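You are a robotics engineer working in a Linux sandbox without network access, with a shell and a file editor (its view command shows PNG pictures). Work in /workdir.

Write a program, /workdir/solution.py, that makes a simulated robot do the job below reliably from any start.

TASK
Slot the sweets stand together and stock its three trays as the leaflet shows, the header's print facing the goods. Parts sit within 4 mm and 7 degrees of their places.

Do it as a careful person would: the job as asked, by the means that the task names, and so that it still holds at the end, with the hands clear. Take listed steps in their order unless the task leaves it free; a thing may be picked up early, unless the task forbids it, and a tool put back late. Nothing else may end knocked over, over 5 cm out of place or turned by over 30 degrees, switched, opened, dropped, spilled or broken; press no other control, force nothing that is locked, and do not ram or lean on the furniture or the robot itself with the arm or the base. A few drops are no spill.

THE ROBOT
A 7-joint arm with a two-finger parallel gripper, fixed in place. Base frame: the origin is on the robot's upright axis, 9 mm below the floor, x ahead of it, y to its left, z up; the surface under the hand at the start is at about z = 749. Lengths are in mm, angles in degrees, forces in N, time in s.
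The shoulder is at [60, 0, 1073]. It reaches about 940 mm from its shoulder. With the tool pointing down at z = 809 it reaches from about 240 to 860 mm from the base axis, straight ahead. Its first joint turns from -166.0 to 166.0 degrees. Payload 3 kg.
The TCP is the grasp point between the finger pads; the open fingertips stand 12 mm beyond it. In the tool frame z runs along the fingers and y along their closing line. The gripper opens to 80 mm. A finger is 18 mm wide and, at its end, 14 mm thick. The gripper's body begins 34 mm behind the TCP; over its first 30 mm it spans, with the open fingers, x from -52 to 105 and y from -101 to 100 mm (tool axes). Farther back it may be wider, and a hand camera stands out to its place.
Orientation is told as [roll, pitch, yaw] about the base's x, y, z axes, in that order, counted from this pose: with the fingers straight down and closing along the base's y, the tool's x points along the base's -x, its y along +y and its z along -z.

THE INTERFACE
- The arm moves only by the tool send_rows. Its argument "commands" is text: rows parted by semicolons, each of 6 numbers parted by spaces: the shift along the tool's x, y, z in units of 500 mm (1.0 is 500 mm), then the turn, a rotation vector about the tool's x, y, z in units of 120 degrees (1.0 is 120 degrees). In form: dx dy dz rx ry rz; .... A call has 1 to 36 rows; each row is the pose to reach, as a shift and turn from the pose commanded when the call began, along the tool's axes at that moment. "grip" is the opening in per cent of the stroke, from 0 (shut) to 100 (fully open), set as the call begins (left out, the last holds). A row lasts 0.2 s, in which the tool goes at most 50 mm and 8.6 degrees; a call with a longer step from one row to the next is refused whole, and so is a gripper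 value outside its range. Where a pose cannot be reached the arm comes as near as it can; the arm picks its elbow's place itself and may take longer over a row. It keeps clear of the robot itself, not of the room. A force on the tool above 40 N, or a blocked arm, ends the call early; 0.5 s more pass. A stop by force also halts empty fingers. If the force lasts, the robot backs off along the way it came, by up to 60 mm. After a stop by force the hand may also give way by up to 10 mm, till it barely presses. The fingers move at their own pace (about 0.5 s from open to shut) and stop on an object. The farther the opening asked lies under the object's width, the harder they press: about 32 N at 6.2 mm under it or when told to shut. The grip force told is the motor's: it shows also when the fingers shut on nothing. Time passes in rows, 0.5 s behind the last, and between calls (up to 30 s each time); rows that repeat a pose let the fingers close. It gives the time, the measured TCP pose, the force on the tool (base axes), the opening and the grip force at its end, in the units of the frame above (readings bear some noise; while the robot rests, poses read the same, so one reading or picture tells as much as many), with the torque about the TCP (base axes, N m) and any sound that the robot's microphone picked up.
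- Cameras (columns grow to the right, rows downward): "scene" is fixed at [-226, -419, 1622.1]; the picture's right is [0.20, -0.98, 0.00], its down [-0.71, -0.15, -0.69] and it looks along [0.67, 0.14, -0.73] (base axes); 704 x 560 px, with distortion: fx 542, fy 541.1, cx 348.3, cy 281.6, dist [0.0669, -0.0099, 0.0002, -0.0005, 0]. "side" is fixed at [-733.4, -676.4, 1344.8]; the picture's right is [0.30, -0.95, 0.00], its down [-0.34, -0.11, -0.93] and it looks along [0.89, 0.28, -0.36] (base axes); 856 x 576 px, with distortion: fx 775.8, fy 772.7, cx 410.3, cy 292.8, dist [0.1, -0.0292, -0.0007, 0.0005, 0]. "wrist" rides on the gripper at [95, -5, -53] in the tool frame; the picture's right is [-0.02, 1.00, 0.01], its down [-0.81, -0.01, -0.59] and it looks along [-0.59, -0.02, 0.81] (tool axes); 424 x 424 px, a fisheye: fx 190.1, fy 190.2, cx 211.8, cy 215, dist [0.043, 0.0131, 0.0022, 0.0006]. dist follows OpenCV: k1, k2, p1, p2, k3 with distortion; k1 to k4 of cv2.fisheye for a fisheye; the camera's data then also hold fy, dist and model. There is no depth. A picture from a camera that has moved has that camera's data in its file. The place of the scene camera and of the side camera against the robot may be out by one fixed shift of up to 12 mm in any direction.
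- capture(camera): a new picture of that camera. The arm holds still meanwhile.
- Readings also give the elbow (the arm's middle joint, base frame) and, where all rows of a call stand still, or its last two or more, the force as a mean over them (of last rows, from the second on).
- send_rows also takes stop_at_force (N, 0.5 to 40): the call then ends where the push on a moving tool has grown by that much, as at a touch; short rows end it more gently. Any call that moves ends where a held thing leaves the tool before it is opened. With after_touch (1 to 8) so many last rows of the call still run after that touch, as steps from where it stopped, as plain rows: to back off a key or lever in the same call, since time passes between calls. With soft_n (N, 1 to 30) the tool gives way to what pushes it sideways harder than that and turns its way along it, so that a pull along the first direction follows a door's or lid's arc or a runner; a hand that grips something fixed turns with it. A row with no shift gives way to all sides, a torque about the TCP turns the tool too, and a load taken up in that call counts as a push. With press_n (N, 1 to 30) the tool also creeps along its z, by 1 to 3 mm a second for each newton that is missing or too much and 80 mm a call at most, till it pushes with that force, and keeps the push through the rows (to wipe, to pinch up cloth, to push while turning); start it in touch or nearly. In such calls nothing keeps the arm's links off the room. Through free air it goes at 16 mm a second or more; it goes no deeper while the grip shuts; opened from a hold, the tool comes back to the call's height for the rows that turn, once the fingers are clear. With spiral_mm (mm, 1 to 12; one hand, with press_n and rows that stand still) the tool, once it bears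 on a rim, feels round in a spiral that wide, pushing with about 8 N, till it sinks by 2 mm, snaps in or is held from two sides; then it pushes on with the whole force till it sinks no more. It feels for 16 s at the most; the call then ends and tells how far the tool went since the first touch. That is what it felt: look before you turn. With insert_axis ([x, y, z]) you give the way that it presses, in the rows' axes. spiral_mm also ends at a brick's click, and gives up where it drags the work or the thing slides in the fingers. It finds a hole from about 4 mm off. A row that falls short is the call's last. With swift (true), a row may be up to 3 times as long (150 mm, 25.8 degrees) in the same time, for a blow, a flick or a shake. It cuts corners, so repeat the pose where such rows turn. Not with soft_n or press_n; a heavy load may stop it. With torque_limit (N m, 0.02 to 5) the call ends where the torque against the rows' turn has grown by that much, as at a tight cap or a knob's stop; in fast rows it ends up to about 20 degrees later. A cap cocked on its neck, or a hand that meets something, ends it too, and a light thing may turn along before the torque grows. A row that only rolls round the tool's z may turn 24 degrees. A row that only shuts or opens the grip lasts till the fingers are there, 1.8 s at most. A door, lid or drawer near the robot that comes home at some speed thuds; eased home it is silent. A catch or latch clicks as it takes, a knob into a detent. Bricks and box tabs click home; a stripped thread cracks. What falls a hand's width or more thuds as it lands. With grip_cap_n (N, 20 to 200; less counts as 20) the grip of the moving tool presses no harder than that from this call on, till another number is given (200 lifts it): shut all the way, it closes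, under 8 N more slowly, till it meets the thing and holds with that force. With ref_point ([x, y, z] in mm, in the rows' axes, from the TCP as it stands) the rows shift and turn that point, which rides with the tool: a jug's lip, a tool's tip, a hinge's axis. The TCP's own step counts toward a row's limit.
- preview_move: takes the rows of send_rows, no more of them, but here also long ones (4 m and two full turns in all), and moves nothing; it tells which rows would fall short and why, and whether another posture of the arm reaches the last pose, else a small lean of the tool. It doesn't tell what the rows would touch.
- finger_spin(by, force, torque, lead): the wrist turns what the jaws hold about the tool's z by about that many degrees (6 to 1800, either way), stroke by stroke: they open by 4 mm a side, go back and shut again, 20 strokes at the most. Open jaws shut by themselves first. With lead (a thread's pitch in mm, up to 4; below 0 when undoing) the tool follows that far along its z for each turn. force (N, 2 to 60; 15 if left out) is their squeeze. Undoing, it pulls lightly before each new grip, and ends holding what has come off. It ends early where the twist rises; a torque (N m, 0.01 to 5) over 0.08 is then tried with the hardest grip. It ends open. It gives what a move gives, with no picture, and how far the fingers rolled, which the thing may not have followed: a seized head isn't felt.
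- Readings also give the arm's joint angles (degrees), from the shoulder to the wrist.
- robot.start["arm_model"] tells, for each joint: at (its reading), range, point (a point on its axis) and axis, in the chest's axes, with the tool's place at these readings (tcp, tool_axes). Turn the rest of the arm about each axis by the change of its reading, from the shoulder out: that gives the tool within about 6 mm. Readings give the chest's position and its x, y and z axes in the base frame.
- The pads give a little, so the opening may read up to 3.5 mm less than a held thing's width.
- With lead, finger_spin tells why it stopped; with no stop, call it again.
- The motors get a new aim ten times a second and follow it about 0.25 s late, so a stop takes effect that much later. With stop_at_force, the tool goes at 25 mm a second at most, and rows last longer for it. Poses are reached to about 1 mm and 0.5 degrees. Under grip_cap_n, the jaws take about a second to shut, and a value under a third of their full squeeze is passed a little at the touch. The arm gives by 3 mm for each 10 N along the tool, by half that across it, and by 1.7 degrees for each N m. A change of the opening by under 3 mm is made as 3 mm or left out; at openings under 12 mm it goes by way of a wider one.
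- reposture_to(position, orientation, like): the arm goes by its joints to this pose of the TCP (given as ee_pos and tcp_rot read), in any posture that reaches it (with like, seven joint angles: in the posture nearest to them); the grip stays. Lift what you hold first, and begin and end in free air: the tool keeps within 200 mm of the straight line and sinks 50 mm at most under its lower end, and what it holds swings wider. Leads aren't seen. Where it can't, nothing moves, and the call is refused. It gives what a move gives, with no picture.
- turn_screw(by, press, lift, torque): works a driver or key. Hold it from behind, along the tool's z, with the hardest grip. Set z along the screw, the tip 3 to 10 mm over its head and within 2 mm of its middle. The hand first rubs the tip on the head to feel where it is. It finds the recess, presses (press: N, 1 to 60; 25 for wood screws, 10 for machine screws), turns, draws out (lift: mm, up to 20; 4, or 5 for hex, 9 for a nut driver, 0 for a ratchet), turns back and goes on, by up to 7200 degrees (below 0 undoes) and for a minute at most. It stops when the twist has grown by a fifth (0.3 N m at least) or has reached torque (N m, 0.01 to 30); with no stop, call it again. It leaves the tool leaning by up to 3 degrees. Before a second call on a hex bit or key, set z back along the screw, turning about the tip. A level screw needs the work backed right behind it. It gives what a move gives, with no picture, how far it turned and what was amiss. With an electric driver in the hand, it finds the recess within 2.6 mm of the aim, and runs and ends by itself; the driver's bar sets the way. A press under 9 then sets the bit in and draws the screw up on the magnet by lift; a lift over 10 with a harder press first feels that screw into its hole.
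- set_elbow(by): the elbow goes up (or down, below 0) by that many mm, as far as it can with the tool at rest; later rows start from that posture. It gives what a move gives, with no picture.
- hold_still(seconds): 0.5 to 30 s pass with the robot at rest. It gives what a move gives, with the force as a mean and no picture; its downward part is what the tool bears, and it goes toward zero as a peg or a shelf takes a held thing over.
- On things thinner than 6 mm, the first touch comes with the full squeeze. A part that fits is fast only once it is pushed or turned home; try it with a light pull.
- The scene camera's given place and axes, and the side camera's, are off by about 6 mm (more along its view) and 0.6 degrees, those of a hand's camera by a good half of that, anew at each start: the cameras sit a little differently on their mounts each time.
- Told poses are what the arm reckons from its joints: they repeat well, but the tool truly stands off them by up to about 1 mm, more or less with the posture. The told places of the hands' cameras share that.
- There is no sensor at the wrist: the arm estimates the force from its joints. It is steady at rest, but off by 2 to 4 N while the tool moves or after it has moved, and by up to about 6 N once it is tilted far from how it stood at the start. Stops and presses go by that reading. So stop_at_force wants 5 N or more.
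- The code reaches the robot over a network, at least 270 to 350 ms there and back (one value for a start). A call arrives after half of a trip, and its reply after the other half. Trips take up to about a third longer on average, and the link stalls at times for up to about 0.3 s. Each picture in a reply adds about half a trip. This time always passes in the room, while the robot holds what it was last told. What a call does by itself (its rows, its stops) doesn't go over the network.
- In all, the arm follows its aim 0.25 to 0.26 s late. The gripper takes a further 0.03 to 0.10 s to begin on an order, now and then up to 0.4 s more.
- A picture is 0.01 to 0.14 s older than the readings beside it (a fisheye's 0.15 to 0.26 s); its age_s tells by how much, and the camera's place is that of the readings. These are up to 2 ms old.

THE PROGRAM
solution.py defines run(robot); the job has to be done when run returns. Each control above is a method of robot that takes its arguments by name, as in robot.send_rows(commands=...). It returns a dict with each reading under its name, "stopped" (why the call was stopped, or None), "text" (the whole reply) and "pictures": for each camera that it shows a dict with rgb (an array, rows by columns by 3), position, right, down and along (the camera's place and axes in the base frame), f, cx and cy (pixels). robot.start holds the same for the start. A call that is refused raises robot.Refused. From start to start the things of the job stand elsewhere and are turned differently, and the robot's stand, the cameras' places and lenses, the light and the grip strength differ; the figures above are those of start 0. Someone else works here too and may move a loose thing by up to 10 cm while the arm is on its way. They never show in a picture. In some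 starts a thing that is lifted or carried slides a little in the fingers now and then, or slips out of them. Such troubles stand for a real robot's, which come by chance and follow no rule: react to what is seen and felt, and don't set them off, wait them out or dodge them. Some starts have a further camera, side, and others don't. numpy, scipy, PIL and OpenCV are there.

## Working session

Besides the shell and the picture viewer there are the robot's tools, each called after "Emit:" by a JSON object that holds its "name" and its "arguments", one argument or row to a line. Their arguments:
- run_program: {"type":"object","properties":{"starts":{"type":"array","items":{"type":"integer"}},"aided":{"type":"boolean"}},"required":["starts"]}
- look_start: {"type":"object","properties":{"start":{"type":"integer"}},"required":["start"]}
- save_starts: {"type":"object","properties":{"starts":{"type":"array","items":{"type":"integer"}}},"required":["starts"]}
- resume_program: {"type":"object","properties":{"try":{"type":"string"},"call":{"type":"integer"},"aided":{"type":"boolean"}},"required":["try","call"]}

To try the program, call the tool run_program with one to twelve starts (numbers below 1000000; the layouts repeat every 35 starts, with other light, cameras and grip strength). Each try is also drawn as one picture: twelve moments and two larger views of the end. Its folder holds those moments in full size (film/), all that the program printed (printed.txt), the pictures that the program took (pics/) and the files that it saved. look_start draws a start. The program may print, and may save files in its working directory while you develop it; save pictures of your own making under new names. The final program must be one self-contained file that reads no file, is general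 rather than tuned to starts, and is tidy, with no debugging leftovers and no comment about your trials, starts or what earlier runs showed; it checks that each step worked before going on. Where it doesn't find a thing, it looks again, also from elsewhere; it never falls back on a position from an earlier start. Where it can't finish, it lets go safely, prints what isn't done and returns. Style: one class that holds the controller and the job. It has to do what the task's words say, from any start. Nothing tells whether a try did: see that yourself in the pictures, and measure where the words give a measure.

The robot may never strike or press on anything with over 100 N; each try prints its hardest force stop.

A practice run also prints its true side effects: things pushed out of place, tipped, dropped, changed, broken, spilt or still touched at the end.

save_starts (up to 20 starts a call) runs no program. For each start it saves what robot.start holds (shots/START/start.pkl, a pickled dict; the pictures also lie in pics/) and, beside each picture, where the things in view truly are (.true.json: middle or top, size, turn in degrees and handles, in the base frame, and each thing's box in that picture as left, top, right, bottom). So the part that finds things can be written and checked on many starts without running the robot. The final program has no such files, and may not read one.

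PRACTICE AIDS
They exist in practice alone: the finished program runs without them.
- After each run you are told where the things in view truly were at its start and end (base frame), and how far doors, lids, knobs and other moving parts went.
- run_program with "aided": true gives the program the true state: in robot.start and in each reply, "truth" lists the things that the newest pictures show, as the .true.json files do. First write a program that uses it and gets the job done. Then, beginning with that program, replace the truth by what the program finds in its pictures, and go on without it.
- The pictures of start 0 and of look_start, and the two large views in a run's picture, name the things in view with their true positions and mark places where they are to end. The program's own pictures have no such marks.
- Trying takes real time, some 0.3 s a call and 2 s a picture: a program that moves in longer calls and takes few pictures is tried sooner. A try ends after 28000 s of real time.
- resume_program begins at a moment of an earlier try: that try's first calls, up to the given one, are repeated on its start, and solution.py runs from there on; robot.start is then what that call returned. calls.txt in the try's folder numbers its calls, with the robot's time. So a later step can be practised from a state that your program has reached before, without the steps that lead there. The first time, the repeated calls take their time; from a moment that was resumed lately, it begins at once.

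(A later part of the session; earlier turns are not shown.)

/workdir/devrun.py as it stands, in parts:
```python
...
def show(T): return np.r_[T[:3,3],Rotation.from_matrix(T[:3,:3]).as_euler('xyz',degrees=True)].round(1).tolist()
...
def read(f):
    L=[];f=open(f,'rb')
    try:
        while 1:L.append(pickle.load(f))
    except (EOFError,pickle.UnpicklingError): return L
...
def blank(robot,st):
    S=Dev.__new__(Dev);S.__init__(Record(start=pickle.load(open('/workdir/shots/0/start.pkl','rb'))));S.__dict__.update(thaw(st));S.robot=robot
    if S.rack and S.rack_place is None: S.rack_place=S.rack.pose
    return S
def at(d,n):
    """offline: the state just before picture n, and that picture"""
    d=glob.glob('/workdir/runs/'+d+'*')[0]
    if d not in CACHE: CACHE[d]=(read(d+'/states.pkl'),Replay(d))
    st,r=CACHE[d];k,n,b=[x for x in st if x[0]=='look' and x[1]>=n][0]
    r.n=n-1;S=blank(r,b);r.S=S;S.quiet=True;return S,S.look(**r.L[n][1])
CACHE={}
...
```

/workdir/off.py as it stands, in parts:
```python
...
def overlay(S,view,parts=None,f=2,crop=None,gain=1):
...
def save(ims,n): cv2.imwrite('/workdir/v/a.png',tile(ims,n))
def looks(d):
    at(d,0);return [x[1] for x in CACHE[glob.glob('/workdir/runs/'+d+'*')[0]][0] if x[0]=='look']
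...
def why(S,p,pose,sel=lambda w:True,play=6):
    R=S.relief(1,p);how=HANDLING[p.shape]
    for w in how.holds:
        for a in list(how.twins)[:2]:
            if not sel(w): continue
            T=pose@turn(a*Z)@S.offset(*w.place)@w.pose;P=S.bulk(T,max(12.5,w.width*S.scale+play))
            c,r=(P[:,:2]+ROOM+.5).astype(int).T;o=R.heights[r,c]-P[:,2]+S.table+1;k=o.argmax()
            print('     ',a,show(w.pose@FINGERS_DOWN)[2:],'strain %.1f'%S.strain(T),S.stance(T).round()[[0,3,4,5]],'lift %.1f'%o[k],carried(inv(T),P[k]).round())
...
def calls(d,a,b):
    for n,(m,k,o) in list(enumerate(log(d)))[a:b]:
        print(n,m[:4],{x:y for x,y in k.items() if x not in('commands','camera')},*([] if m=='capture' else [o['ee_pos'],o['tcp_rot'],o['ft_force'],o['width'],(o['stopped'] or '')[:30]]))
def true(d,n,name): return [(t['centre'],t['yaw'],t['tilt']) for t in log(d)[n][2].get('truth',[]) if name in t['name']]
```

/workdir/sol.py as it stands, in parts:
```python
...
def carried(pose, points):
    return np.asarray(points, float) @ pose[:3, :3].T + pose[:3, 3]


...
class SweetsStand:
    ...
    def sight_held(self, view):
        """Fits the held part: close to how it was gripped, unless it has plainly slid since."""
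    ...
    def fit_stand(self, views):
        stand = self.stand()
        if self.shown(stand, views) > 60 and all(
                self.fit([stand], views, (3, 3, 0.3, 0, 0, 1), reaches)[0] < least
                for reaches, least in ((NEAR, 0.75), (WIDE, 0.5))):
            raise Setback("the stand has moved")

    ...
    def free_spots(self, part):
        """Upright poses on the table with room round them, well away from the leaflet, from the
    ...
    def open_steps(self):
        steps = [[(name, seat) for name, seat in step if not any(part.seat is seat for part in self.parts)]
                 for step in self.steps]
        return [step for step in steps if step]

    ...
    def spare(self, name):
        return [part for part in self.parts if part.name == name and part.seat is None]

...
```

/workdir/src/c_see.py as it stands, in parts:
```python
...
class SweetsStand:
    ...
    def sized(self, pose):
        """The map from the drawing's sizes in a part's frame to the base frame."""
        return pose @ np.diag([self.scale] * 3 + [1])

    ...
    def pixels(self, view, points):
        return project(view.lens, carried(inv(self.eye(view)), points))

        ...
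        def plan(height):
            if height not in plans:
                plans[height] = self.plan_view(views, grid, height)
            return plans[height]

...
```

```bash
cd /workdir && cat > t1.py <<'E'
from off import *
d='022_start18';N=[n for n in looks(d) if 428<n<450];print(N);ims=[]
for n in (N[2],N[3],N[5]):
    S,v=at(d,n);S.sight_held(v);S.fit_stand([v]);ims.append(overlay(S,v,f=3,gain=1.3,crop=(150,150,290,330)))
save(ims,3);calls(d,438,450);print([true(d,n,'rose') for n in N[3:6]],true(d,N[3],'brown'))
S,v=at(d,N[4]);print(carried(S.sized(S.held.pose),[0,0,37.6]).round(1),show(S.held.pose),[show(p.pose) for p in S.parts if 'brown' in p.name])
E
python3 t1.py
```

```text
[432, 437, 440, 443, 446, 449]
438 send {} [469.6, 12.6, 914.5] [-0.1, 47.4, 19.7] [-3.7, -4.0, -1.2] 46.8 
439 send {'stop_at_force': 9} [469.7, 12.2, 898.6] [0.4, 48.1, 19.5] [-2.4, -2.7, 0.2] 46.8 
440 capt {}
441 send {'stop_at_force': 9.0} [471.3, 13.8, 893.3] [0.2, 48.3, 19.8] [-3.1, -2.7, 0.8] 46.8 stopped in row 8: the force on
442 send {} [471.2, 13.8, 898.2] [0.1, 48.3, 19.8] [-1.9, -4.3, -1.8] 46.8 
443 capt {}
444 send {'stop_at_force': 9.0} [469.6, 14.9, 893.3] [0.0, 47.9, 19.6] [-1.9, -3.4, 2.2] 46.8 stopped in row 7: the force on
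445 send {} [469.9, 14.8, 897.4] [-0.1, 47.9, 19.6] [-1.5, -3.9, -0.8] 46.8 
446 capt {}
447 send {'stop_at_force': 9.0} [470.6, 14.1, 892.4] [0.2, 48.2, 19.8] [-3.2, -2.1, -1.0] 46.8 stopped in row 8: the force on
448 send {} [470.6, 13.8, 897.7] [0.2, 48.2, 19.8] [-2.6, -4.1, -0.6] 46.8 
449 capt {}
[[([463.0, 10.0, 878.0], -70.0, 4)], [([462.0, 11.0, 877.0], -70.0, 4)], [([462.0, 10.0, 878.0], -70.0, 5)]] [([438.0, 84.0, 829.0], 109.0, 0)]
[463.8  13.  877.2] [463.8, 13.0, 842.2, 0.1, -0.0, -160.4] [[437.7, 86.4, 818.4, -0.0, -0.0, -160.6]]
```

View /workdir/v/a.png

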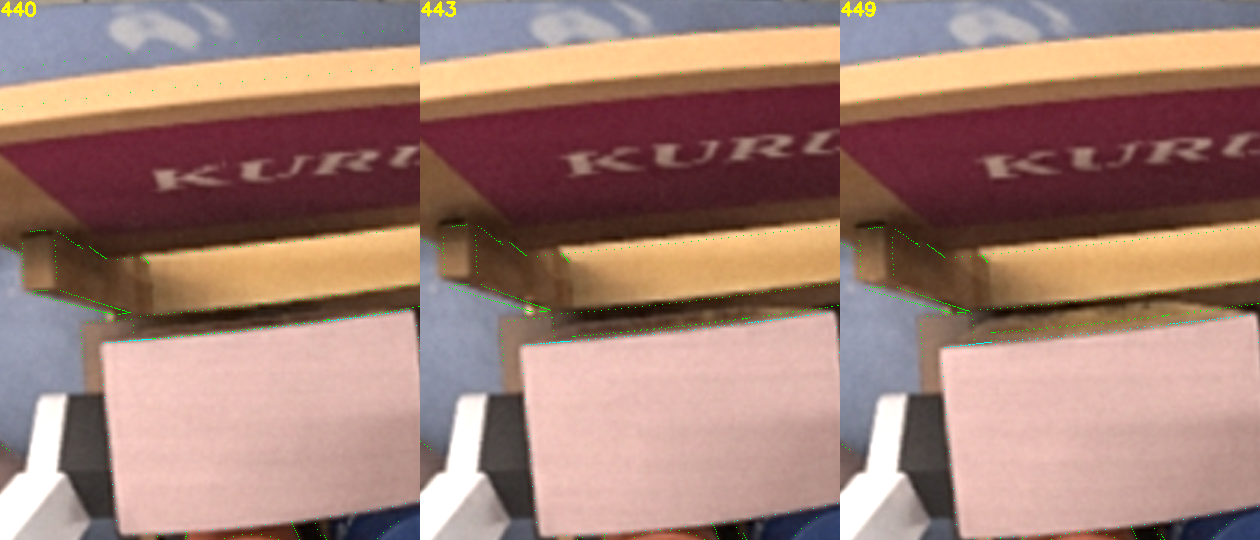

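```bash
cd /workdir && cat > t1.py <<'E'
from off import *
for d,k in(('runs/022_start24',-2),):
    M=[x for x in read(d+'/states.pkl') if x[0]=='mark'];S=blank(None,M[k][2])
    name,seat=S.open_steps()[0][0];p=S.spare(name)[0];goal=S.base.pose@seat
    print(name,show(seat),show(p.pose),carried(inv(S.base.pose),p.pose[:3,3]).round(),show(S.base.pose),S.scale,show(S.leaflet.pose))
    print('pickable',bool(S.plan(p,p.pose)),[(bool(S.plan(p,s)),bool(S.plan(p,goal,s))) for s in S.free_spots(p)[::6]])
    print([(q.name,q.pose[:2,3].round()) for q in S.parts if norm((q.pose-p.pose)[:2,3])<200 and q.seat is None])
    why(S,p,p.pose,lambda w:abs(w.cost-150/16+5-abs(show(w.pose@FINGERS_DOWN)[4])/10)<.01)
    S=blank(None,M[0][2]);print([show(p.pose) for p in S.spare(name)])
E
python3 t1.py | grep -v "strain inf"; grep -B7 -A6 "cannot get hold" runs/022_start23/out.txt | cut -c1-150
```

```text
pistachio pack [37.3, 27.5, 93.2, 0.0, 0.0, 0.0] [510.0, 396.5, 840.8, -0.3, -0.9, 35.2] [36. 28. 97.] [493.0, 353.6, 744.0, 0.0, 0.0, 30.5] 0.9813762948458492 [890.2, 218.5, 735.6, -1.8, -61.0, 36.8]
pickable False [(False, True), (False, True), (False, True)]
[('pistachio pack', array([510., 397.]))]
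      0 [-4.0, 0.0, 0.0, 0.0] strain 0.4 [599.  -0.  -1.  -6.] lift 18.5 [-41.  21. -45.]
      180 [-4.0, 0.0, 0.0, 0.0] strain 1.3 [599.  -0.  -1. 174.] lift 42.3 [ 38.  -0. -21.]
      0 [-4.0, 0.0, 0.0, 90.0] strain 0.8 [599.  -0.  -1.  84.] lift 55.4 [  0. -38.  -8.]
      180 [-4.0, 0.0, 0.0, 90.0] strain 1.1 [599.  -0.  -1. -96.] lift 55.4 [ 0. 38. -8.]
      0 [-2.9, 0.0, -8.0, 0.0] strain 0.6 [599.  -1.  -9.  -6.] lift 14.0 [ 9. 41. 12.]
      180 [-2.9, 0.0, -8.0, 0.0] strain 1.3 [599.   0.   7. 174.] lift 46.7 [ 38.   0. -21.]
      0 [-2.9, 0.0, -8.0, 90.0] strain 1.5 [599.   8.  -2.  84.] lift 55.7 [ 10. -38.  -8.]
      180 [-2.9, 0.0, -8.0, 90.0] strain 2.5 [599.  -8.   0. -96.] lift 53.4 [-7. 38. -8.]
      0 [-2.9, 0.0, 8.0, 0.0] strain 0.4 [599.   0.   7.  -6.] lift 22.7 [-35.  21. -45.]
      180 [-2.9, 0.0, 8.0, 0.0] strain 1.5 [599.  -1.  -9. 174.] lift 33.4 [ 42.  -0. -23.]
      0 [-2.9, 0.0, 8.0, 90.0] strain 1.5 [599.  -8.   0.  84.] lift 53.4 [  7. -38.  -8.]
      180 [-2.9, 0.0, 8.0, 90.0] strain 2.2 [599.   8.  -2. -96.] lift 55.7 [-10.  38.  -8.]
      0 [-2.0, 0.0, -16.0, 0.0] strain 1.0 [599.  -2. -17.  -6.] lift 14.0 [ 9. 41. 12.]
      180 [-2.0, 0.0, -16.0, 0.0] strain 1.4 [599.   1.  15. 174.] lift 52.8 [ 35.   0. -19.]
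      0 [-2.0, 0.0, -16.0, 90.0] strain 2.3 [599.  15.  -3.  84.] lift 56.4 [ 10. -38.  -8.]
      180 [-2.0, 0.0, -16.0, 90.0] strain 5.7 [599. -16.   1. -96.] lift 53.7 [ 0. 38. -8.]
      0 [-2.0, 0.0, 16.0, 0.0] strain 0.4 [599.   1.  15.  -6.] lift 28.6 [ -20. -102.  -39.]
      180 [-2.0, 0.0, 16.0, 0.0] strain 1.9 [599.  -2. -17. 174.] lift 21.1 [ 49.   0. -28.]
      0 [-2.0, 0.0, 16.0, 90.0] strain 2.2 [599. -16.   1.  84.] lift 53.7 [  0. -38.  -8.]
      180 [-2.0, 0.0, 16.0, 90.0] strain 6.0 [599.  15.  -3. -96.] lift 56.4 [-10.  38.  -8.]
      0 [-1.3, 0.0, -25.0, 0.0] strain 1.8 [599.  -3. -26.  -6.] lift 13.9 [ 9. 42. 12.]
      180 [-1.3, 0.0, -25.0, 0.0] strain 1.4 [599.   2.  24. 174.] lift 58.3 [ 35.  -0. -19.]
      0 [-1.3, 0.0, -25.0, 90.0] strain 3.1 [599.  24.  -4.  84.] lift 57.6 [ 10. -38.  -8.]
      180 [-1.3, 0.0, -25.0, 90.0] strain 9.0 [599. -25.   2. -96.] lift 52.1 [-3. 38. -8.]
      0 [-1.3, 0.0, 25.0, 0.0] strain 0.4 [599.   2.  24.  -6.] lift 38.0 [-20. -67. -34.]
      180 [-1.3, 0.0, 25.0, 0.0] strain 2.6 [599.  -3. -26. 174.] lift 13.9 [ -9. -42.  12.]
      0 [-1.3, 0.0, 25.0, 90.0] strain 2.8 [599. -25.   2.  84.] lift 52.1 [  3. -38.  -8.]
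      180 [-1.3, 0.0, 25.0, 90.0] strain 10.5 [599.  24.  -4. -96.] lift 57.6 [-10.  38.  -8.]
      0 [-1.0, 0.0, -35.0, 0.0] strain 2.9 [599.  -4. -36.  -6.] lift 13.9 [ 9. 42. 12.]
      180 [-1.0, 0.0, -35.0, 0.0] strain 1.5 [599.   3.  34. 174.] lift 64.9 [ 35.   0. -19.]
      0 [-1.0, 0.0, -35.0, 90.0] strain 4.0 [599.  34.  -5.  84.] lift 59.5 [ 10. -38.  -8.]
      180 [-1.0, 0.0, -35.0, 90.0] strain 13.0 [599. -35.   3. -97.] lift 51.9 [-3. 38. -8.]
      0 [-1.0, 0.0, 35.0, 0.0] strain 0.5 [599.   3.  34.  -6.] lift 43.9 [-20. -32. -34.]
      180 [-1.0, 0.0, 35.0, 0.0] strain 3.7 [599.  -4. -36. 174.] lift 13.9 [ -9. -41.  12.]
      0 [-1.0, 0.0, 35.0, 90.0] strain 3.4 [599. -35.   3.  83.] lift 51.9 [  3. -38.  -8.]
      180 [-1.2, 0.0, -46.0, 0.0] strain 2.1 [605.   5.  45. 174.] lift 71.3 [ 31.  -0. -17.]
      0 [-1.2, 0.0, -46.0, 90.0] strain 4.8 [598.  45.  -5.  85.] lift 62.1 [ 10. -38.  -8.]
      0 [-1.2, 0.0, 46.0, 0.0] strain 1.2 [605.   5.  45.  -6.] lift 51.7 [-20.  73. -34.]
      0 [-1.2, 0.0, 46.0, 90.0] strain 3.9 [600. -46.   5.  83.] lift 54.4 [-10. -42. -20.]
[[444.0, 56.5, 743.1, 0.0, 0.0, 135.6], [540.6, 66.7, 743.1, 0.0, 0.0, 115.7]]
   sits raisin tube [0.98 0.75 0.82 0.44] [-0.1  1.6 -0. ] [0.1 0. ]
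   sits peanut tube [1.01 0.41 0.89 0.48] [0.1 1.6 0. ] [0.1 0. ]
   sits cherry pack [0.99 0.87 0.88 0.79] [-0.8  2.   0. ] [-0.1 -0.2]
   sits peanut tube [1.03 0.5  0.94 0.53] [ 0.6  2.7 -0. ] [0. 0.]
   print 0.26 0.0
== cherry pack @492 t=1164 cpu=126
ASIDE cherry pack False
Setback: cannot get hold of the cherry pack
UNWIND [-35.5, -6.1, 62.1, 132.7, 6.8, 50.0, -4.8]
FOUND True []
== cherry pack @501 t=1202 cpu=138
   plan cherry pack cost 34.8 open 6/10 rise 3.6 [-0.0, -6.6, 56.2, 0.0, 46.0, -90.0] [596.0, 25.0, -248.0, -44.0, 10.0, 79.0]
   width 20.2 20.1 17.5
   SLID 512 [-2.3, -0.1, 2.0, 0.0, 1.1, 0.0]
```

```bash
cd /workdir && grep -B22 -m1 "cannot get hold" runs/022_start24/out.txt | grep sits | grep -E "rose|pist" | cut -c1-150;grep -B22 -m1 "cannot get hold" runs/022_start23/out.txt | grep sits | grep -E "cherry|mint|lemon" | cut -c1-150; cat > t1.py <<'E'
from off import *
ims=[]
for d,name,m in(('022_start23','cherry',492),('022_start24','pist',None)):
    if m is None: m=[int(l.split('@')[1].split()[0]) for l in open('runs/'+d+'/out.txt').read().split('cannot get')[0].split('\n') if l.startswith('==')][-1]
    N=[n for n in looks(d) if n<=m][-2:];print(N,true(d,N[1],name))
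    S2=blank(None,[x for x in CACHE['/workdir/runs/'+d][0] if x[:2]==('mark',m)][0][2]);c=[p for p in S2.parts if name in p.name and p.seat is None][0].pose[:3,3]+40*Z
    V=[at(d,n)[1] for n in N];S=at(d,N[1])[0];S.fit_stand(V)
    for v in V:
        x,y=S.pixels(v,c[None])[0].astype(int).clip(40,384);ims.append(overlay(S,v,f=5,crop=(x-40,y-40,x+40,y+40),gain=1.2))
save(ims,2)
E
python3 t1.py
```

```text
   sits pistachio pack [1.01 0.37 0.84 0.46] [-0.5  3.6  0. ] [-0.2 -0.2]
   sits rose pack [0.95 0.37 0.82 0.49] [-0.2  2.6  0. ] [-0.3 -0. ]
   sits pistachio pack [0.84 0.35 0.84 0.41] [-1.   0.6  3.5] [-0.3 -0.9]
   sits rose pack [1.03 0.4  0.95 0.55] [-0.1  3.2 -0. ] [-0.2 -0.2]
   sits mint pack [1.07 0.35 0.93 0.77] [0.7 1.2 0. ] [0.1 0.1]
   sits cherry pack [0.96 0.94 0.96 0.76] [0.5 2.4 3.4] [-0.6 -1.4]
   sits mint pack [1.06 0.89 0.9  0.8 ] [-0.5  2.2 -0. ] [-0.1 -0. ]
   sits lemon pack [1.06 0.96 0.97 0.82] [-0.6  2.1 -0. ] [-0.2 -0.1]
   sits cherry pack [0.99 0.87 0.88 0.79] [-0.8  2.   0. ] [-0.1 -0.2]
[490, 492] [([614.0, 204.0, 795.0], -77.0, 0), ([604.0, 245.0, 795.0], 103.0, 0)]
[502, 504] []
```

View /workdir/v/a.png

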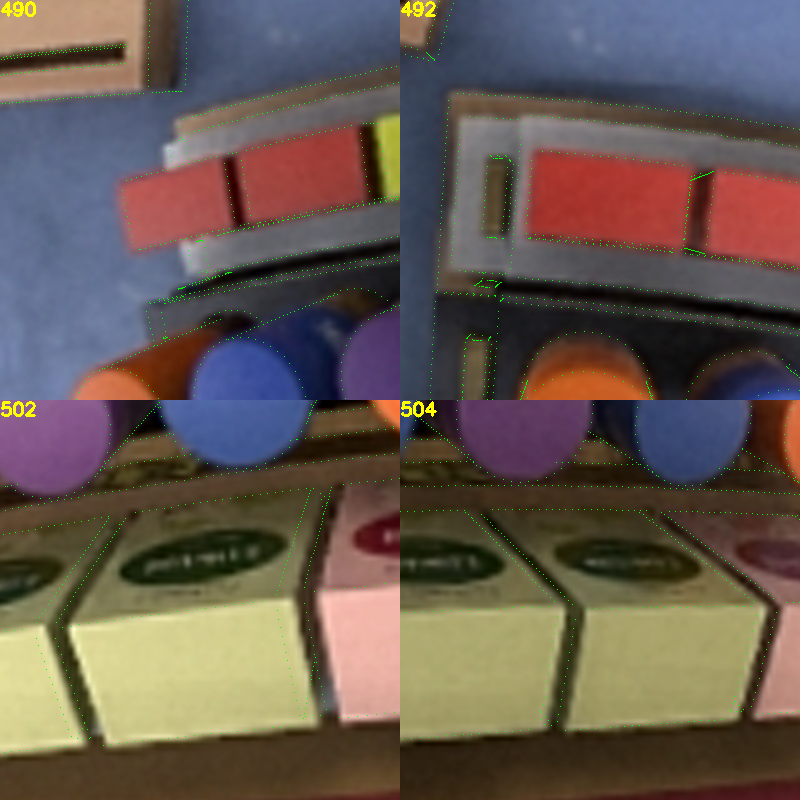

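```bash
cd /workdir && cat > fin.py <<'E'
import glob,re,sys
for a in sys.argv[1:]:
  for d in sorted(glob.glob('runs/%s*/out.txt'%a)):
    S=[l for l in open(d) if l.startswith('   sits')];R=[]
    for l in S:
        g=[[float(x) for x in s.split()] for s in re.findall(r'\[([^\]]*)\]',l)];R.append((l.split()[1][:3],g[1][0],g[1][1],g[2][0]))
    F=R[-20:]
    print(d[5:-8],'lean',' '.join('%.1f'%r[3] for r in R if r[0]=='sid'),'|',' '.join('%s %.1f'%(r[0],r[2]) for r in F if r[0] in('hea','bro')),'goods %.1f'%max((r[1]**2+r[2]**2)**.5 for r in F if r[0] not in('hea','bro')))
E
python3 fin.py 022 019_start10 019_start15
```

```text
022_start16 lean 1.3 -0.2 1.5 | hea 0.7 goods 1.8
022_start17 lean 1.5 -0.5 1.8 | hea 2.7 goods 2.9
022_start18 lean -0.2 -1.2 0.1 | hea 1.8 goods 2.9
022_start19 lean -0.1 -0.5 0.0 | hea 2.5 goods 2.1
022_start20 lean 0.1 -0.3 0.3 | hea 2.5 goods 3.0
022_start21 lean 0.9 1.1 -0.6 | hea 4.8 goods 3.5
022_start22 lean 1.8 1.8 -0.0 | hea 0.8 goods 2.0
022_start23 lean 0.2 -1.0 0.2 | hea 3.7 goods 4.3
022_start24 lean -0.1 -1.4 -0.0 | hea 5.0 goods 3.6
022_start25 lean 0.4 -1.4 0.6 | hea 2.8 goods 3.0
019_start10 lean -0.4 -0.5 -0.2 | hea 5.1 goods 3.7
019_start15 lean 0.1 0.0 0.1 | hea 3.7 goods 3.4
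```

```bash
cd /workdir && wc -l src/*.py && ls
```

```text
  259 src/a_head.py
  196 src/b_optics.py
  245 src/c_see.py
  188 src/d_move.py
  257 src/e_find.py
  458 src/f_handle.py
 1603 total
__pycache__
build.sh
common.py
dev.py
devrun.py
ed.py
fin.py
fit2.pkl
fit2b.pkl
gates.py
m.py
meas.py
off.py
pics
rep.sh
runs
shots
sim.py
sol.py
solution.py
src
start0
stub_full.py
stub_slip.py
t1.py
t2.py
t3.py
t4.py
t5.py
t6.py
t7.py
t8.py
t9.py
v
```

```bash
cd /workdir && cat src/a_head.py src/b_optics.py
```

```text
"""Slots the sweets stand together and stocks it as its leaflet shows.

Every part has an edge model. The models are found in the hand camera's pictures and fitted to
them, which also gives the table's height, the kit's size and the error of the camera's mount.
Lengths are in mm and angles in degrees; a pose is a 4 x 4 matrix in the robot's base frame.
"""
import contextlib
import functools
import itertools
from collections import Counter

import cv2
import numpy as np
from numpy.linalg import inv, norm
from scipy.optimize import linear_sum_assignment
from scipy.spatial import Delaunay, cKDTree
from scipy.spatial.transform import Rotation

X, Y, Z = np.eye(3)


class Record:
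    """Named values."""

    def __init__(self, **values):
        self.__dict__.update(values)


# ------------------------------------------------------------------------------------ geometry

def shift(x=0.0, y=0.0, z=0.0):
    pose = np.eye(4)
    pose[:3, 3] = x, y, z
    return pose


def turn(vector):
    """The pose that turns about a rotation vector."""
    pose = np.eye(4)
    pose[:3, :3] = cv2.Rodrigues(np.radians(np.asarray(vector, float)))[0]
    return pose


def about(pose, change):
    """A change that is given in a pose's frame, told in the base frame."""
    return pose @ change @ inv(pose)


def motion(six):
    """The pose of a shift and a rotation vector."""
    return shift(*six[:3]) @ turn(six[3:])


def amount(pose):
    """The shift and the rotation vector of a pose."""
    return np.r_[pose[:3, 3], Rotation.from_matrix(pose[:3, :3]).as_rotvec(degrees=True)]


def carried(pose, points):
    return np.asarray(points, float) @ pose[:3, :3].T + pose[:3, 3]


def heading(vector):
    return np.degrees(np.arctan2(vector[1], vector[0]))


def wrapped(angle, period=360):
    return (angle + period / 2) % period - period / 2


def tilt(up):
    """The rotation vector of the least turn that takes the upright to a direction."""
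    axis = np.array([-up[1], up[0], 0])
    return axis * np.degrees(np.arctan2(norm(axis), up[2])) / (norm(axis) + 1e-12)


def upright(pose):
    return pose[2, 2] > 0.9


def levelled(pose):
    """The pose itself if it is upright, else a level one in its place with x the way it has fallen."""
    return pose if upright(pose) else shift(*pose[:3, 3]) @ turn(heading(pose[:3, 2]) * Z)


def arch(heights):
    """Heights that rise a step early, sink a step late and do not dip in between."""
    padded = np.pad(heights, 1, "edge")
    heights = np.maximum.reduce([padded[:-2], heights, padded[2:]])
    return np.minimum(np.maximum.accumulate(heights), np.maximum.accumulate(heights[::-1])[::-1])


def block(x, y, depth, width, low, high):
    """The lowest and the highest corner of an upright block round (x, y)."""
    return [[x - depth / 2, y - width / 2, low], [x + depth / 2, y + width / 2, high]]


def box_corners(boxes):
    return boxes[:, list(itertools.product((0, 1), repeat=3)), [0, 1, 2]]


def depth_in(boxes, points):
    """How deep each point lies in the nearest of the boxes; below 0 outside them."""
    over = np.maximum(boxes[:, 0] - points[:, None], points[:, None] - boxes[:, 1])
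    return -(norm(np.maximum(over, 0), axis=2) + np.minimum(over.max(2), 0)).min(1)


def blocked(boxes, points, eye):
    """Which points the boxes hide from the eye."""
    rays = eye - points
    slope = 1 / np.where(abs(rays) < 1e-9, 1e-9, rays)
    hidden = np.zeros(len(points), bool)
    for low, high in boxes:
        a, b = (low + 0.05 - points) * slope, (high - 0.05 - points) * slope
        hidden |= np.minimum(a, b).max(1).clip(0) < np.maximum(a, b).min(1).clip(None, 1)
    return hidden


def skin(boxes, step):
    """Points all over the faces of the boxes."""
    points = []
    for low, high in boxes:
        lines = [np.linspace(a, b, int((b - a) / step) + 2) for a, b in zip(low, high)]
        grid = np.stack(np.meshgrid(*lines), -1).reshape(-1, 3)
        points.append(grid[((grid == low) | (grid == high)).any(1)])
    return np.vstack(points)


def patch(x, y, depth, width, height):
    """Points all over a level rectangle."""
    return np.unique(skin(np.array([block(x, y, depth, width, height, height)]), 5), axis=0)


def shape(solids, cuts=(), rings=(), least=1):
    """The model of a body of blocks: points along its edges (at least so many on each), their
    directions, and its bulk."""
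    blocks = np.array(list(solids) + list(cuts), float)
    lines = [np.unique(blocks[:, :, k].round(3)) for k in range(3)]
    middles = np.stack(np.meshgrid(*[(g[1:] + g[:-1]) / 2 for g in lines], indexing="ij"), -1)
    filled = np.zeros(middles.shape[:3], bool)
    for number, (low, high) in enumerate(blocks):
        filled[((middles > low) & (middles < high)).all(-1)] = number < len(solids)

    points, ways = [], []
    for k, (a, b) in enumerate([(1, 2), (0, 2), (0, 1)]):
        cells = np.moveaxis(np.pad(filled, 1).astype(int), k, 2)
        runs = np.diff((np.diff(np.diff(cells, axis=0), axis=1) != 0).astype(int), axis=2)
        for (i, j, first), (_, _, last) in zip(np.argwhere(runs > 0), np.argwhere(runs < 0)):
            low, high = lines[k][first] + 1.5, lines[k][last] - 1.5
            count = max(least, int((high - low) / 2))
            edge = np.zeros((count, 3))
            edge[:, a], edge[:, b] = lines[a][i], lines[b][j]
            edge[:, k] = low + (np.arange(count) + 0.5) / count * (high - low)
            points.append(edge)
            ways.append(np.tile(np.eye(3)[k], (count, 1)))
    angles = np.linspace(0, 2 * np.pi, 48, endpoint=False)[:, None]
    for *centre, radius in rings:
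        points.append(centre + radius * (np.cos(angles) * X + np.sin(angles) * Y))
        ways.append(np.cos(angles) * Y - np.sin(angles) * X)

    boxes, left = [], filled.copy()
    while left.any():
        low = np.argwhere(left)[0]
        high = low + 1
        for step in np.eye(3, dtype=int):
            while ((high + step <= filled.shape).all()
                   and filled[tuple(map(slice, low, high + step))].all()):
                high += step
        left[tuple(map(slice, low, high))] = False
        boxes.append([[g[i] for g, i in zip(lines, corner)] for corner in (low, high)])
    return Record(points=np.vstack(points), ways=np.vstack(ways), boxes=np.array(boxes),
                  size=np.array([g[-1] - g[0] for g in lines]), round=False)


def tube_shape(diameter, height):
    solids = [block(0, 0, diameter * np.cos(a), diameter * np.sin(a), 0, height)
              for a in np.radians([15, 30, 45, 60, 75])]
    model = shape(solids, rings=[(0, 0, z, diameter / 2) for z in (0, height)])
    return Record(points=model.points[-96:], ways=model.ways[-96:], boxes=np.array(solids),
                  size=np.array([diameter, diameter, height], float), round=True)


def tray_shape(pockets=(), rings=()):
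    slots = [block(0, y, 25.4, 7.4, 0, 5) for y in SIDES]
    return shape([block(0, 0, 48, 231, 0, 21), block(0, 0, 48, 270, 0, 5)],
                 slots + list(pockets), rings)


@functools.lru_cache
def falls(model):
    """The ways in which goods can lie on the table: their pose there and the block that they look like."""
    depth, width, height = model.size
    return [(shift(-height / 2, 0, thick / 2) @ turn(90 * Y) @ turn(yaw * Z), shape([block(0, 0, height, wide, 0, thick)]))
            for yaw, wide, thick in [(0, width, depth), (90, depth, width)][:1 if model.round else 2]]


def new_part(name, pose, seat=None):
    """A thing in the room. seat is its pose on the base, once it has been put there."""
    return Record(name=name, shape=SHAPES[name], pose=pose, seat=seat)


# ------------------------------------------------------------------------------------- the kit
# Sizes are those of the kit's drawing; the real kit is this times a factor that is measured.
# A part's origin is the middle of its underside; on the stand, x runs to the back, y to the left.

SIDES = (122, -122)
SLOT_FLOOR = 4
POST = 77
POCKET_FLOOR = 5
RACK_FLOOR = 5
RACK_PITCH = 35
FIVE, FOUR = (90, 45, 0, -45, -90), (84, 28, -28, -84)

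BASE = shape([block(0, 0, 200, 280, 0, 18)],
             [block(0, y, 181.2, 6.6, SLOT_FLOOR, 18) for y in SIDES])
BOARD = shape([block(0, 0, 180, 6, 0, 26), block(25, 0, 130, 6, 0, 56),
               block(51, 0, 78, 6, 0, 86), block(POST, 0, 26, 6, 0, 180),
               block(-66, 0, 24, 6, 0, 40), block(-14, 0, 24, 6, 0, 70),
               block(38, 0, 24, 6, 0, 100)], [block(POST, 0, 4.8, 6, 155, 180)], least=8)
HEADER = shape([block(0, 0, 4, 270, 0, 100)], [block(0, y, 4, 7, 0, 25) for y in SIDES], least=16)
RACK = shape([block(0, 0, 100, 200, 0, 23.3)], [block(x, 0, 7, 182, RACK_FLOOR, 23.3) for x in (0, -RACK_PITCH)])
SMALL_PACK = shape([block(0, 0, 21.1, 39.1, 0, 60.2)])
LARGE_PACK = shape([block(0, 0, 31, 50, 0, 75.3)])
TUBE = tube_shape(34.2, 76)

SHEET_HEIGHT, SHEET_WIDTH, SHEET_SLOPE = 320, 452, 60
PANEL, PANEL_SCALE = np.array([50, -139, 0]), 0.365
LEAFLET = shape([block(SHEET_HEIGHT / 2, 0, SHEET_HEIGHT, SHEET_WIDTH, -0.2, 0),
                 block(*PANEL[:2], *PANEL_SCALE * BASE.size[:2], 0, 0.1)])
LEAFLET.boxes = np.array([block(x, 0, 8, SHEET_WIDTH, -0.2, 0) for x in range(4, SHEET_HEIGHT, 8)])

TIERS = [
    Record(tray="white tray", x=-66, z=26, pockets=FIVE, between=47.7, goods=SMALL_PACK,
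           shape=tray_shape([block(0, y, 24.3, 42.3, POCKET_FLOOR, 21) for y in FIVE]),
           stock=["mint pack"] * 2 + ["lemon pack"] + ["cherry pack"] * 2),
    Record(tray="black tray", x=-14, z=56, pockets=FIVE, between=59, goods=TUBE,
           shape=tray_shape(rings=[(0, y, 21, 18) for y in FIVE]),
           stock=["hazelnut tube"] * 2 + ["peanut tube"] * 2 + ["raisin tube"]),
    Record(tray="brown tray", x=38, z=86, pockets=FOUR, between=58.8, goods=LARGE_PACK,
           shape=tray_shape([block(0, y, 34.3, 53.2, POCKET_FLOOR, 21) for y in FOUR]),
           stock=["rose pack"] * 2 + ["pistachio pack"] * 2)]

GOODS = [name for tier in TIERS for name in tier.stock]
LOOSE = [tier.tray for tier in TIERS] + GOODS
SHAPES = {"base": BASE, "side board": BOARD, "header": HEADER, "rack": RACK, "leaflet": LEAFLET,
          **{tier.tray: tier.shape for tier in TIERS},
          **{name: tier.goods for tier in TIERS for name in tier.stock}}
BEARERS = {BOARD: BASE, HEADER: BOARD, **{tier.shape: BOARD for tier in TIERS},
           **{tier.goods: tier.shape for tier in TIERS}}

COLOURS = {"mint pack": (85, 176, 168), "lemon pack": (230, 220, 60), "cherry pack": (200, 52, 64),
           "hazelnut tube": (215, 112, 52), "peanut tube": (52, 78, 145),
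           "raisin tube": (102, 67, 120), "rose pack": (225, 189, 194),
           "pistachio pack": (192, 204, 155), "white tray": (210, 205, 195),
           "black tray": (62, 61, 63), "brown tray": (112, 80, 60), "base": (205, 165, 108),
           "wood": (130, 95, 55), "paper": (185, 178, 170), "print": (100, 36, 46),
           "table": (65, 90, 110)}
# The share of its height at which the print on goods is least like their own colour.
MARKS = {name: 0.66 if name in ("cherry pack", "rose pack", "pistachio pack") else 0.2 for name in GOODS}


# ------------------------------------------------------------------------------------ the robot

FINGERS_DOWN = np.diag([-1.0, 1, -1, 1])
TIP = 12
STROKE = 80
CAMERA = np.array([90, 0, -52])
SIGHT = np.array([-0.3, 0, 0.954])
ROW_UNITS = np.array([500] * 3 + [120] * 3)
TURN_STEP = 0.5

UPPER_ARM, FOREARM, WRIST_OFFSET, HAND_LENGTH = 326.6, 392.8, 88, 207
FOREARM_KINK, FOREARM_BULGE = 12, 55
SPAN = (232, 710)
LEAST_BEND = -25
MID_TWIST, EASY_TWIST, TWIST = 45, 150, 184
LINK = np.array([80 * p / norm(p) for p in skin(np.array([block(0, 0, 2, 2, -1, 1)]), 0.25) if p[2] <= 0])

RIG = (4, 4, 5, 0.4, 0.4, 0.4, 0.04, 15)
ON_TABLE = (3, 3, 0, 0, 0, 2)
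NEAR, WIDE = (5, 3, 2, 2), (10, 8, 6, 4, 3, 2, 2)
HOVER = 45
GOODS_HEIGHT = 70
ROOM = 1300
TRAVEL_MARGIN = 18
HOPELESS = 1000


def told_pose(reading):
    pose = shift(*reading["ee_pos"])
    pose[:3, :3] = Rotation.from_euler("xyz", reading["tcp_rot"], degrees=True).as_matrix()
    return pose @ FINGERS_DOWN


def camera_pose(lens):
    pose = shift(*lens["position"])
    pose[:3, :3] = Rotation.from_matrix(np.column_stack([lens["right"], lens["down"], lens["along"]])).as_matrix()
    return pose


def hand_boxes(opening):
    """The bulk of the hand in the tool's frame; the fingers come first."""
    fingers = [block(0, side * (opening / 2 + middle), width, thick, low, high)
               for side in (1, -1)
               for middle, width, thick, low, high in [(7, 18, 14, -8, TIP), (11, 20, 18, -20, -8),
                                                       (15, 21, 24, -34, -20)]]
    return np.array(fingers + [
        block(0, 0, 40, 204, -50, -34), block(0, 0, 54, 204, -105, -50),
        block(0, 0, 100, 190, -230, -105), block(-38, 0, 36, 42, -86, -45),
        block(90, 0, 40, 42, -88, -47), block(50, 0, 50, 20, -100, -68)])


@functools.lru_cache
def hand_skin(opening):
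    """Points on the hand and on the camera's line of sight to what it holds."""
    boxes = hand_boxes(opening)
    return np.vstack([skin(boxes[:6], 4), skin(np.delete(boxes[6:], 2, 0), 6), skin(boxes[8:9], 15),
                      np.linspace(CAMERA, [20, 0, -10], 20)])


def hold(place, yaw, lean, width, cost, sink=0.0, forward=0.0):
    """A way to hold a part: where on it, the hand's turn and lean there, and what is between the fingers."""
    return Record(place=place, width=width, cost=cost,
                  pose=turn(yaw * Z) @ shift(forward, 0, -sink) @ turn(lean * Y) @ FINGERS_DOWN)


def usable(model, holds):
    """Those of the holds in which the part is clear of the hand's body and well clear of its camera."""
    def gaps(way):
        points = carried(inv(shift(*way.place) @ way.pose), skin(model.boxes, 8))
        return -depth_in(hand_boxes(0)[6:], points).max(), norm(points - CAMERA, axis=1).min()

    return [way for way in holds if np.greater(gaps(way), (4, 22)).all()]


def reach_of_tips(lean):
    """How far under the TCP the fingertips of a leaning hand come."""
    return TIP * np.cos(np.radians(lean)) + 9 * abs(np.sin(np.radians(lean)))


def goods_holds(model):
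    """Holds by the top; the bite is how far down the fingers come."""
    return [hold(model.size * Z, yaw, lean, model.size[1 - yaw // 90], 150 / bite - 5 + abs(lean) / 10,
                 bite - reach_of_tips(lean), lean / 7 * (abs(lean) > 40))
            for bite in (28, 20, 16, 12, 9.5) for lean in (0, -8, 8, -16, 16, -25, 25, -35, 35, -46, 46)
            for yaw in ((0,) if model.round else (0, 90)) if bite > 6 + abs(lean) / 5]


def lying_holds(model):
    """Holds from above for goods that have fallen over."""
    holds = []
    for (pose, body), yaw, lean in itertools.product(falls(model), range(0, 360, 90), (0, -16, 16, -32, 32)):
        way = hold(model.size * Z / 2, yaw, lean, body.size[0 if yaw % 180 else 1], 15 + yaw % 180 / 15 + abs(lean) / 10,
                   min(24 - body.size[2] / 2, body.size[2] / 2 - 4) - reach_of_tips(lean))
        way.pose = turn(-amount(pose)[3:]) @ way.pose
        holds.append(way)
    return holds


def tray_holds(tier):
    """Holds across a tray, and with the fingers in two of its pockets."""
    return [hold((0, y, 0), 90, lean, 48, abs(y) / 10 + abs(lean) / 10, -15 - abs(lean) / 10)
            for y in (0, 25, -25, 50, -50) for lean in range(-30, 31, 10)] + [
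            hold((0, y, 21), 0, lean, tier.between, 6 + abs(y) / 10 + abs(lean) / 5)
            for y in tier.pockets[1:-1] for lean in (0, -8, 8)]


def board_holds():
    """Holds by the faces of the highest tab and of the post, and across the post."""
    return [hold((x, 0, z), 0, lean, 6, (z - 84) * 0.7 - lean / 10)
            for x, lean in [(20, -20), (23, -26), (27, -26), (30, -32), (32, -39), (32, -46)]
            for z in (84, 88, 92, 94)] + [
            hold((POST, 0, 172), yaw, lean, 6, 8 + yaw / 20 + abs(lean) / 10)
            for yaw in (0, 180) for lean in (-40, -20, 0, 20)] + [
            hold((POST, 0, 170), yaw, lean, 26, 12 + abs(lean) / 10)
            for yaw in (90, -90) for lean in range(-45, 46, 15)]


def header_holds():
    """Holds by the top edge; the best ones show the camera the far end."""
    return [hold((0, y * side, 91), 90 * side, lean, 4, (y / 30) ** 2 - y / 20 + abs(lean) / 6)
            for side in (1, -1) for y in range(-90, 91, 30) for lean in (-30, -20, -12, 0, 10, 20, 26)]


def gate(point, rim, depth, slack, search):
    """A point of a part that has to get by depth past a rim, which lies so high over the point's
    place. It may be off by slack along x and y, and the way in is searched in steps of search."""
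    return Record(point=np.array(point), rim=rim, depth=depth, slack=np.array(slack), search=np.array(search))


# twins are the turns after which a part is as good as before. A long part is tipped, so that it
# passes its gates one at a time. drop is how far it may slide into its seat by itself where there
# is no room for the fingers, play how loosely it sits there, and doubt how much better a picture
# has to fit before the part counts as having slid in the fingers.
HANDLING = {
    BOARD: Record(
        twins=[0], tip=0 * X, drop=0, squeeze=200, doubt=0.05, play=(0.5, 0.2, 0.05, 1.2, 0.02, 0.1),
        rest=(1, 0.5, 0, 1.5, 0, 0.5), gates=[gate((0, 0, 0), 14, 7.5, (1.2, 0.4), (0.4, 0.6))], askew=4 * Y,
        holds=usable(BOARD, board_holds())),
    HEADER: Record(
        twins=[0], tip=-2 * X, drop=0, squeeze=200, doubt=0.05, play=(0.5, 4, 0.05, 0.02, 0.5, 0.2),
        gates=[gate((0, y, 0), 50, 5.5, (1, 0.4), (0, 0.7)) for y in SIDES] + [
               gate((0, y, 25), 25, 5.5, (0.3, 1), (0.6, 0)) for y in SIDES], askew=6 * X, rest=(0.5, 2, 0, 0, 3, 0.5),
        holds=usable(HEADER, header_holds())),
    **{tier.shape: Record(
        twins=[0, 180], tip=-2 * X, drop=0, squeeze=200, doubt=0.05, play=(0.5, 1.5, 0.05, 0.02, 0.1, 0.2),
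        gates=[gate((0, y, 0), 14, 5.5, (0.6, 0.5), (0.5, 0.8)) for y in SIDES], askew=3.3 * X,
        rest=(1, 1, 0, 0, 0, 1), holds=usable(tier.shape, tray_holds(tier))) for tier in TIERS},
    **{tier.goods: Record(
        twins=range(0, 360, 10 if tier.goods.round else 180), tip=0 * X, drop=11.5, squeeze=20, doubt=0.12,
        play=(0.5, 0.5, 0.05, 0.2, 0.2, 0.5), gates=[gate((0, 0, 0), 16, 4.5, (0.5, 0.5), (0.6, 0.6))], askew=4 * Y,
        rest=(1, 1, 0, 0, 0, 1), holds=goods_holds(tier.goods) + lying_holds(tier.goods)) for tier in TIERS}}
PRESSES = [hold((-68, 0, 40), yaw, lean, 0, abs(lean) / 3 + abs(wrapped(yaw, 180)) / 60, -reach_of_tips(lean))
           for yaw in range(0, 360, 30) for lean in (0, 12, -12, 24, -24)]
NUDGES = [np.sqrt(k) * np.array([np.cos(2.4 * k), np.sin(2.4 * k)]) for k in (0, *range(20))]


def project(lens, points):
    """Pixels of points that are given in the camera's frame."""
    x, y, z = np.moveaxis(points, -1, 0)
    k = lens.get("dist", np.zeros(5))
    if lens.get("model") == "fisheye":
        r = np.hypot(x, y) + 1e-9
        angle = np.arctan2(r, z)
        gain = angle * np.polyval([k[3], k[2], k[1], k[0], 1], angle ** 2) / r
        u, v = x * gain, y * gain
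    else:
        a, b = x / z.clip(1), y / z.clip(1)
        r2 = (a * a + b * b).clip(0, 2)
        gain = np.polyval([k[4], k[1], k[0], 1], r2)
        u = a * gain + 2 * k[2] * a * b + k[3] * (r2 + 2 * a * a)
        v = b * gain + 2 * k[3] * a * b + k[2] * (r2 + 2 * b * b)
    return np.stack([lens["f"] * u + lens["cx"], lens.get("fy", lens["f"]) * v + lens["cy"]], -1)


def sample(image, pixels, how=cv2.INTER_LINEAR):
    return cv2.remap(image, pixels.astype(np.float32), None, how)


def tint(rgb):
    """Colours as two figures for hue and saturation and a lesser one for brightness."""
    r, g, b = np.moveaxis(np.asarray(rgb, np.float32), -1, 0)
    value = np.maximum(np.maximum(r, g), b) + 6
    return np.stack([(r - (g + b) / 2) / value, 0.87 * (g - b) / value, 0.35 * np.log(value)], -1)


def likeness(tints, colour):
    return np.exp(-0.5 * ((tints - tint(colour)) ** 2).sum(-1) / 0.2 ** 2)


def top_face(model):
    """Points on the faces of a model that lie at its very top."""
    points = skin(model.boxes, 2.5)
    points = points[points[:, 2] > model.size[2] - 0.1]
    return points[(abs(points[:, :2]) < model.size[:2] / 2 - 1).all(1)]
```

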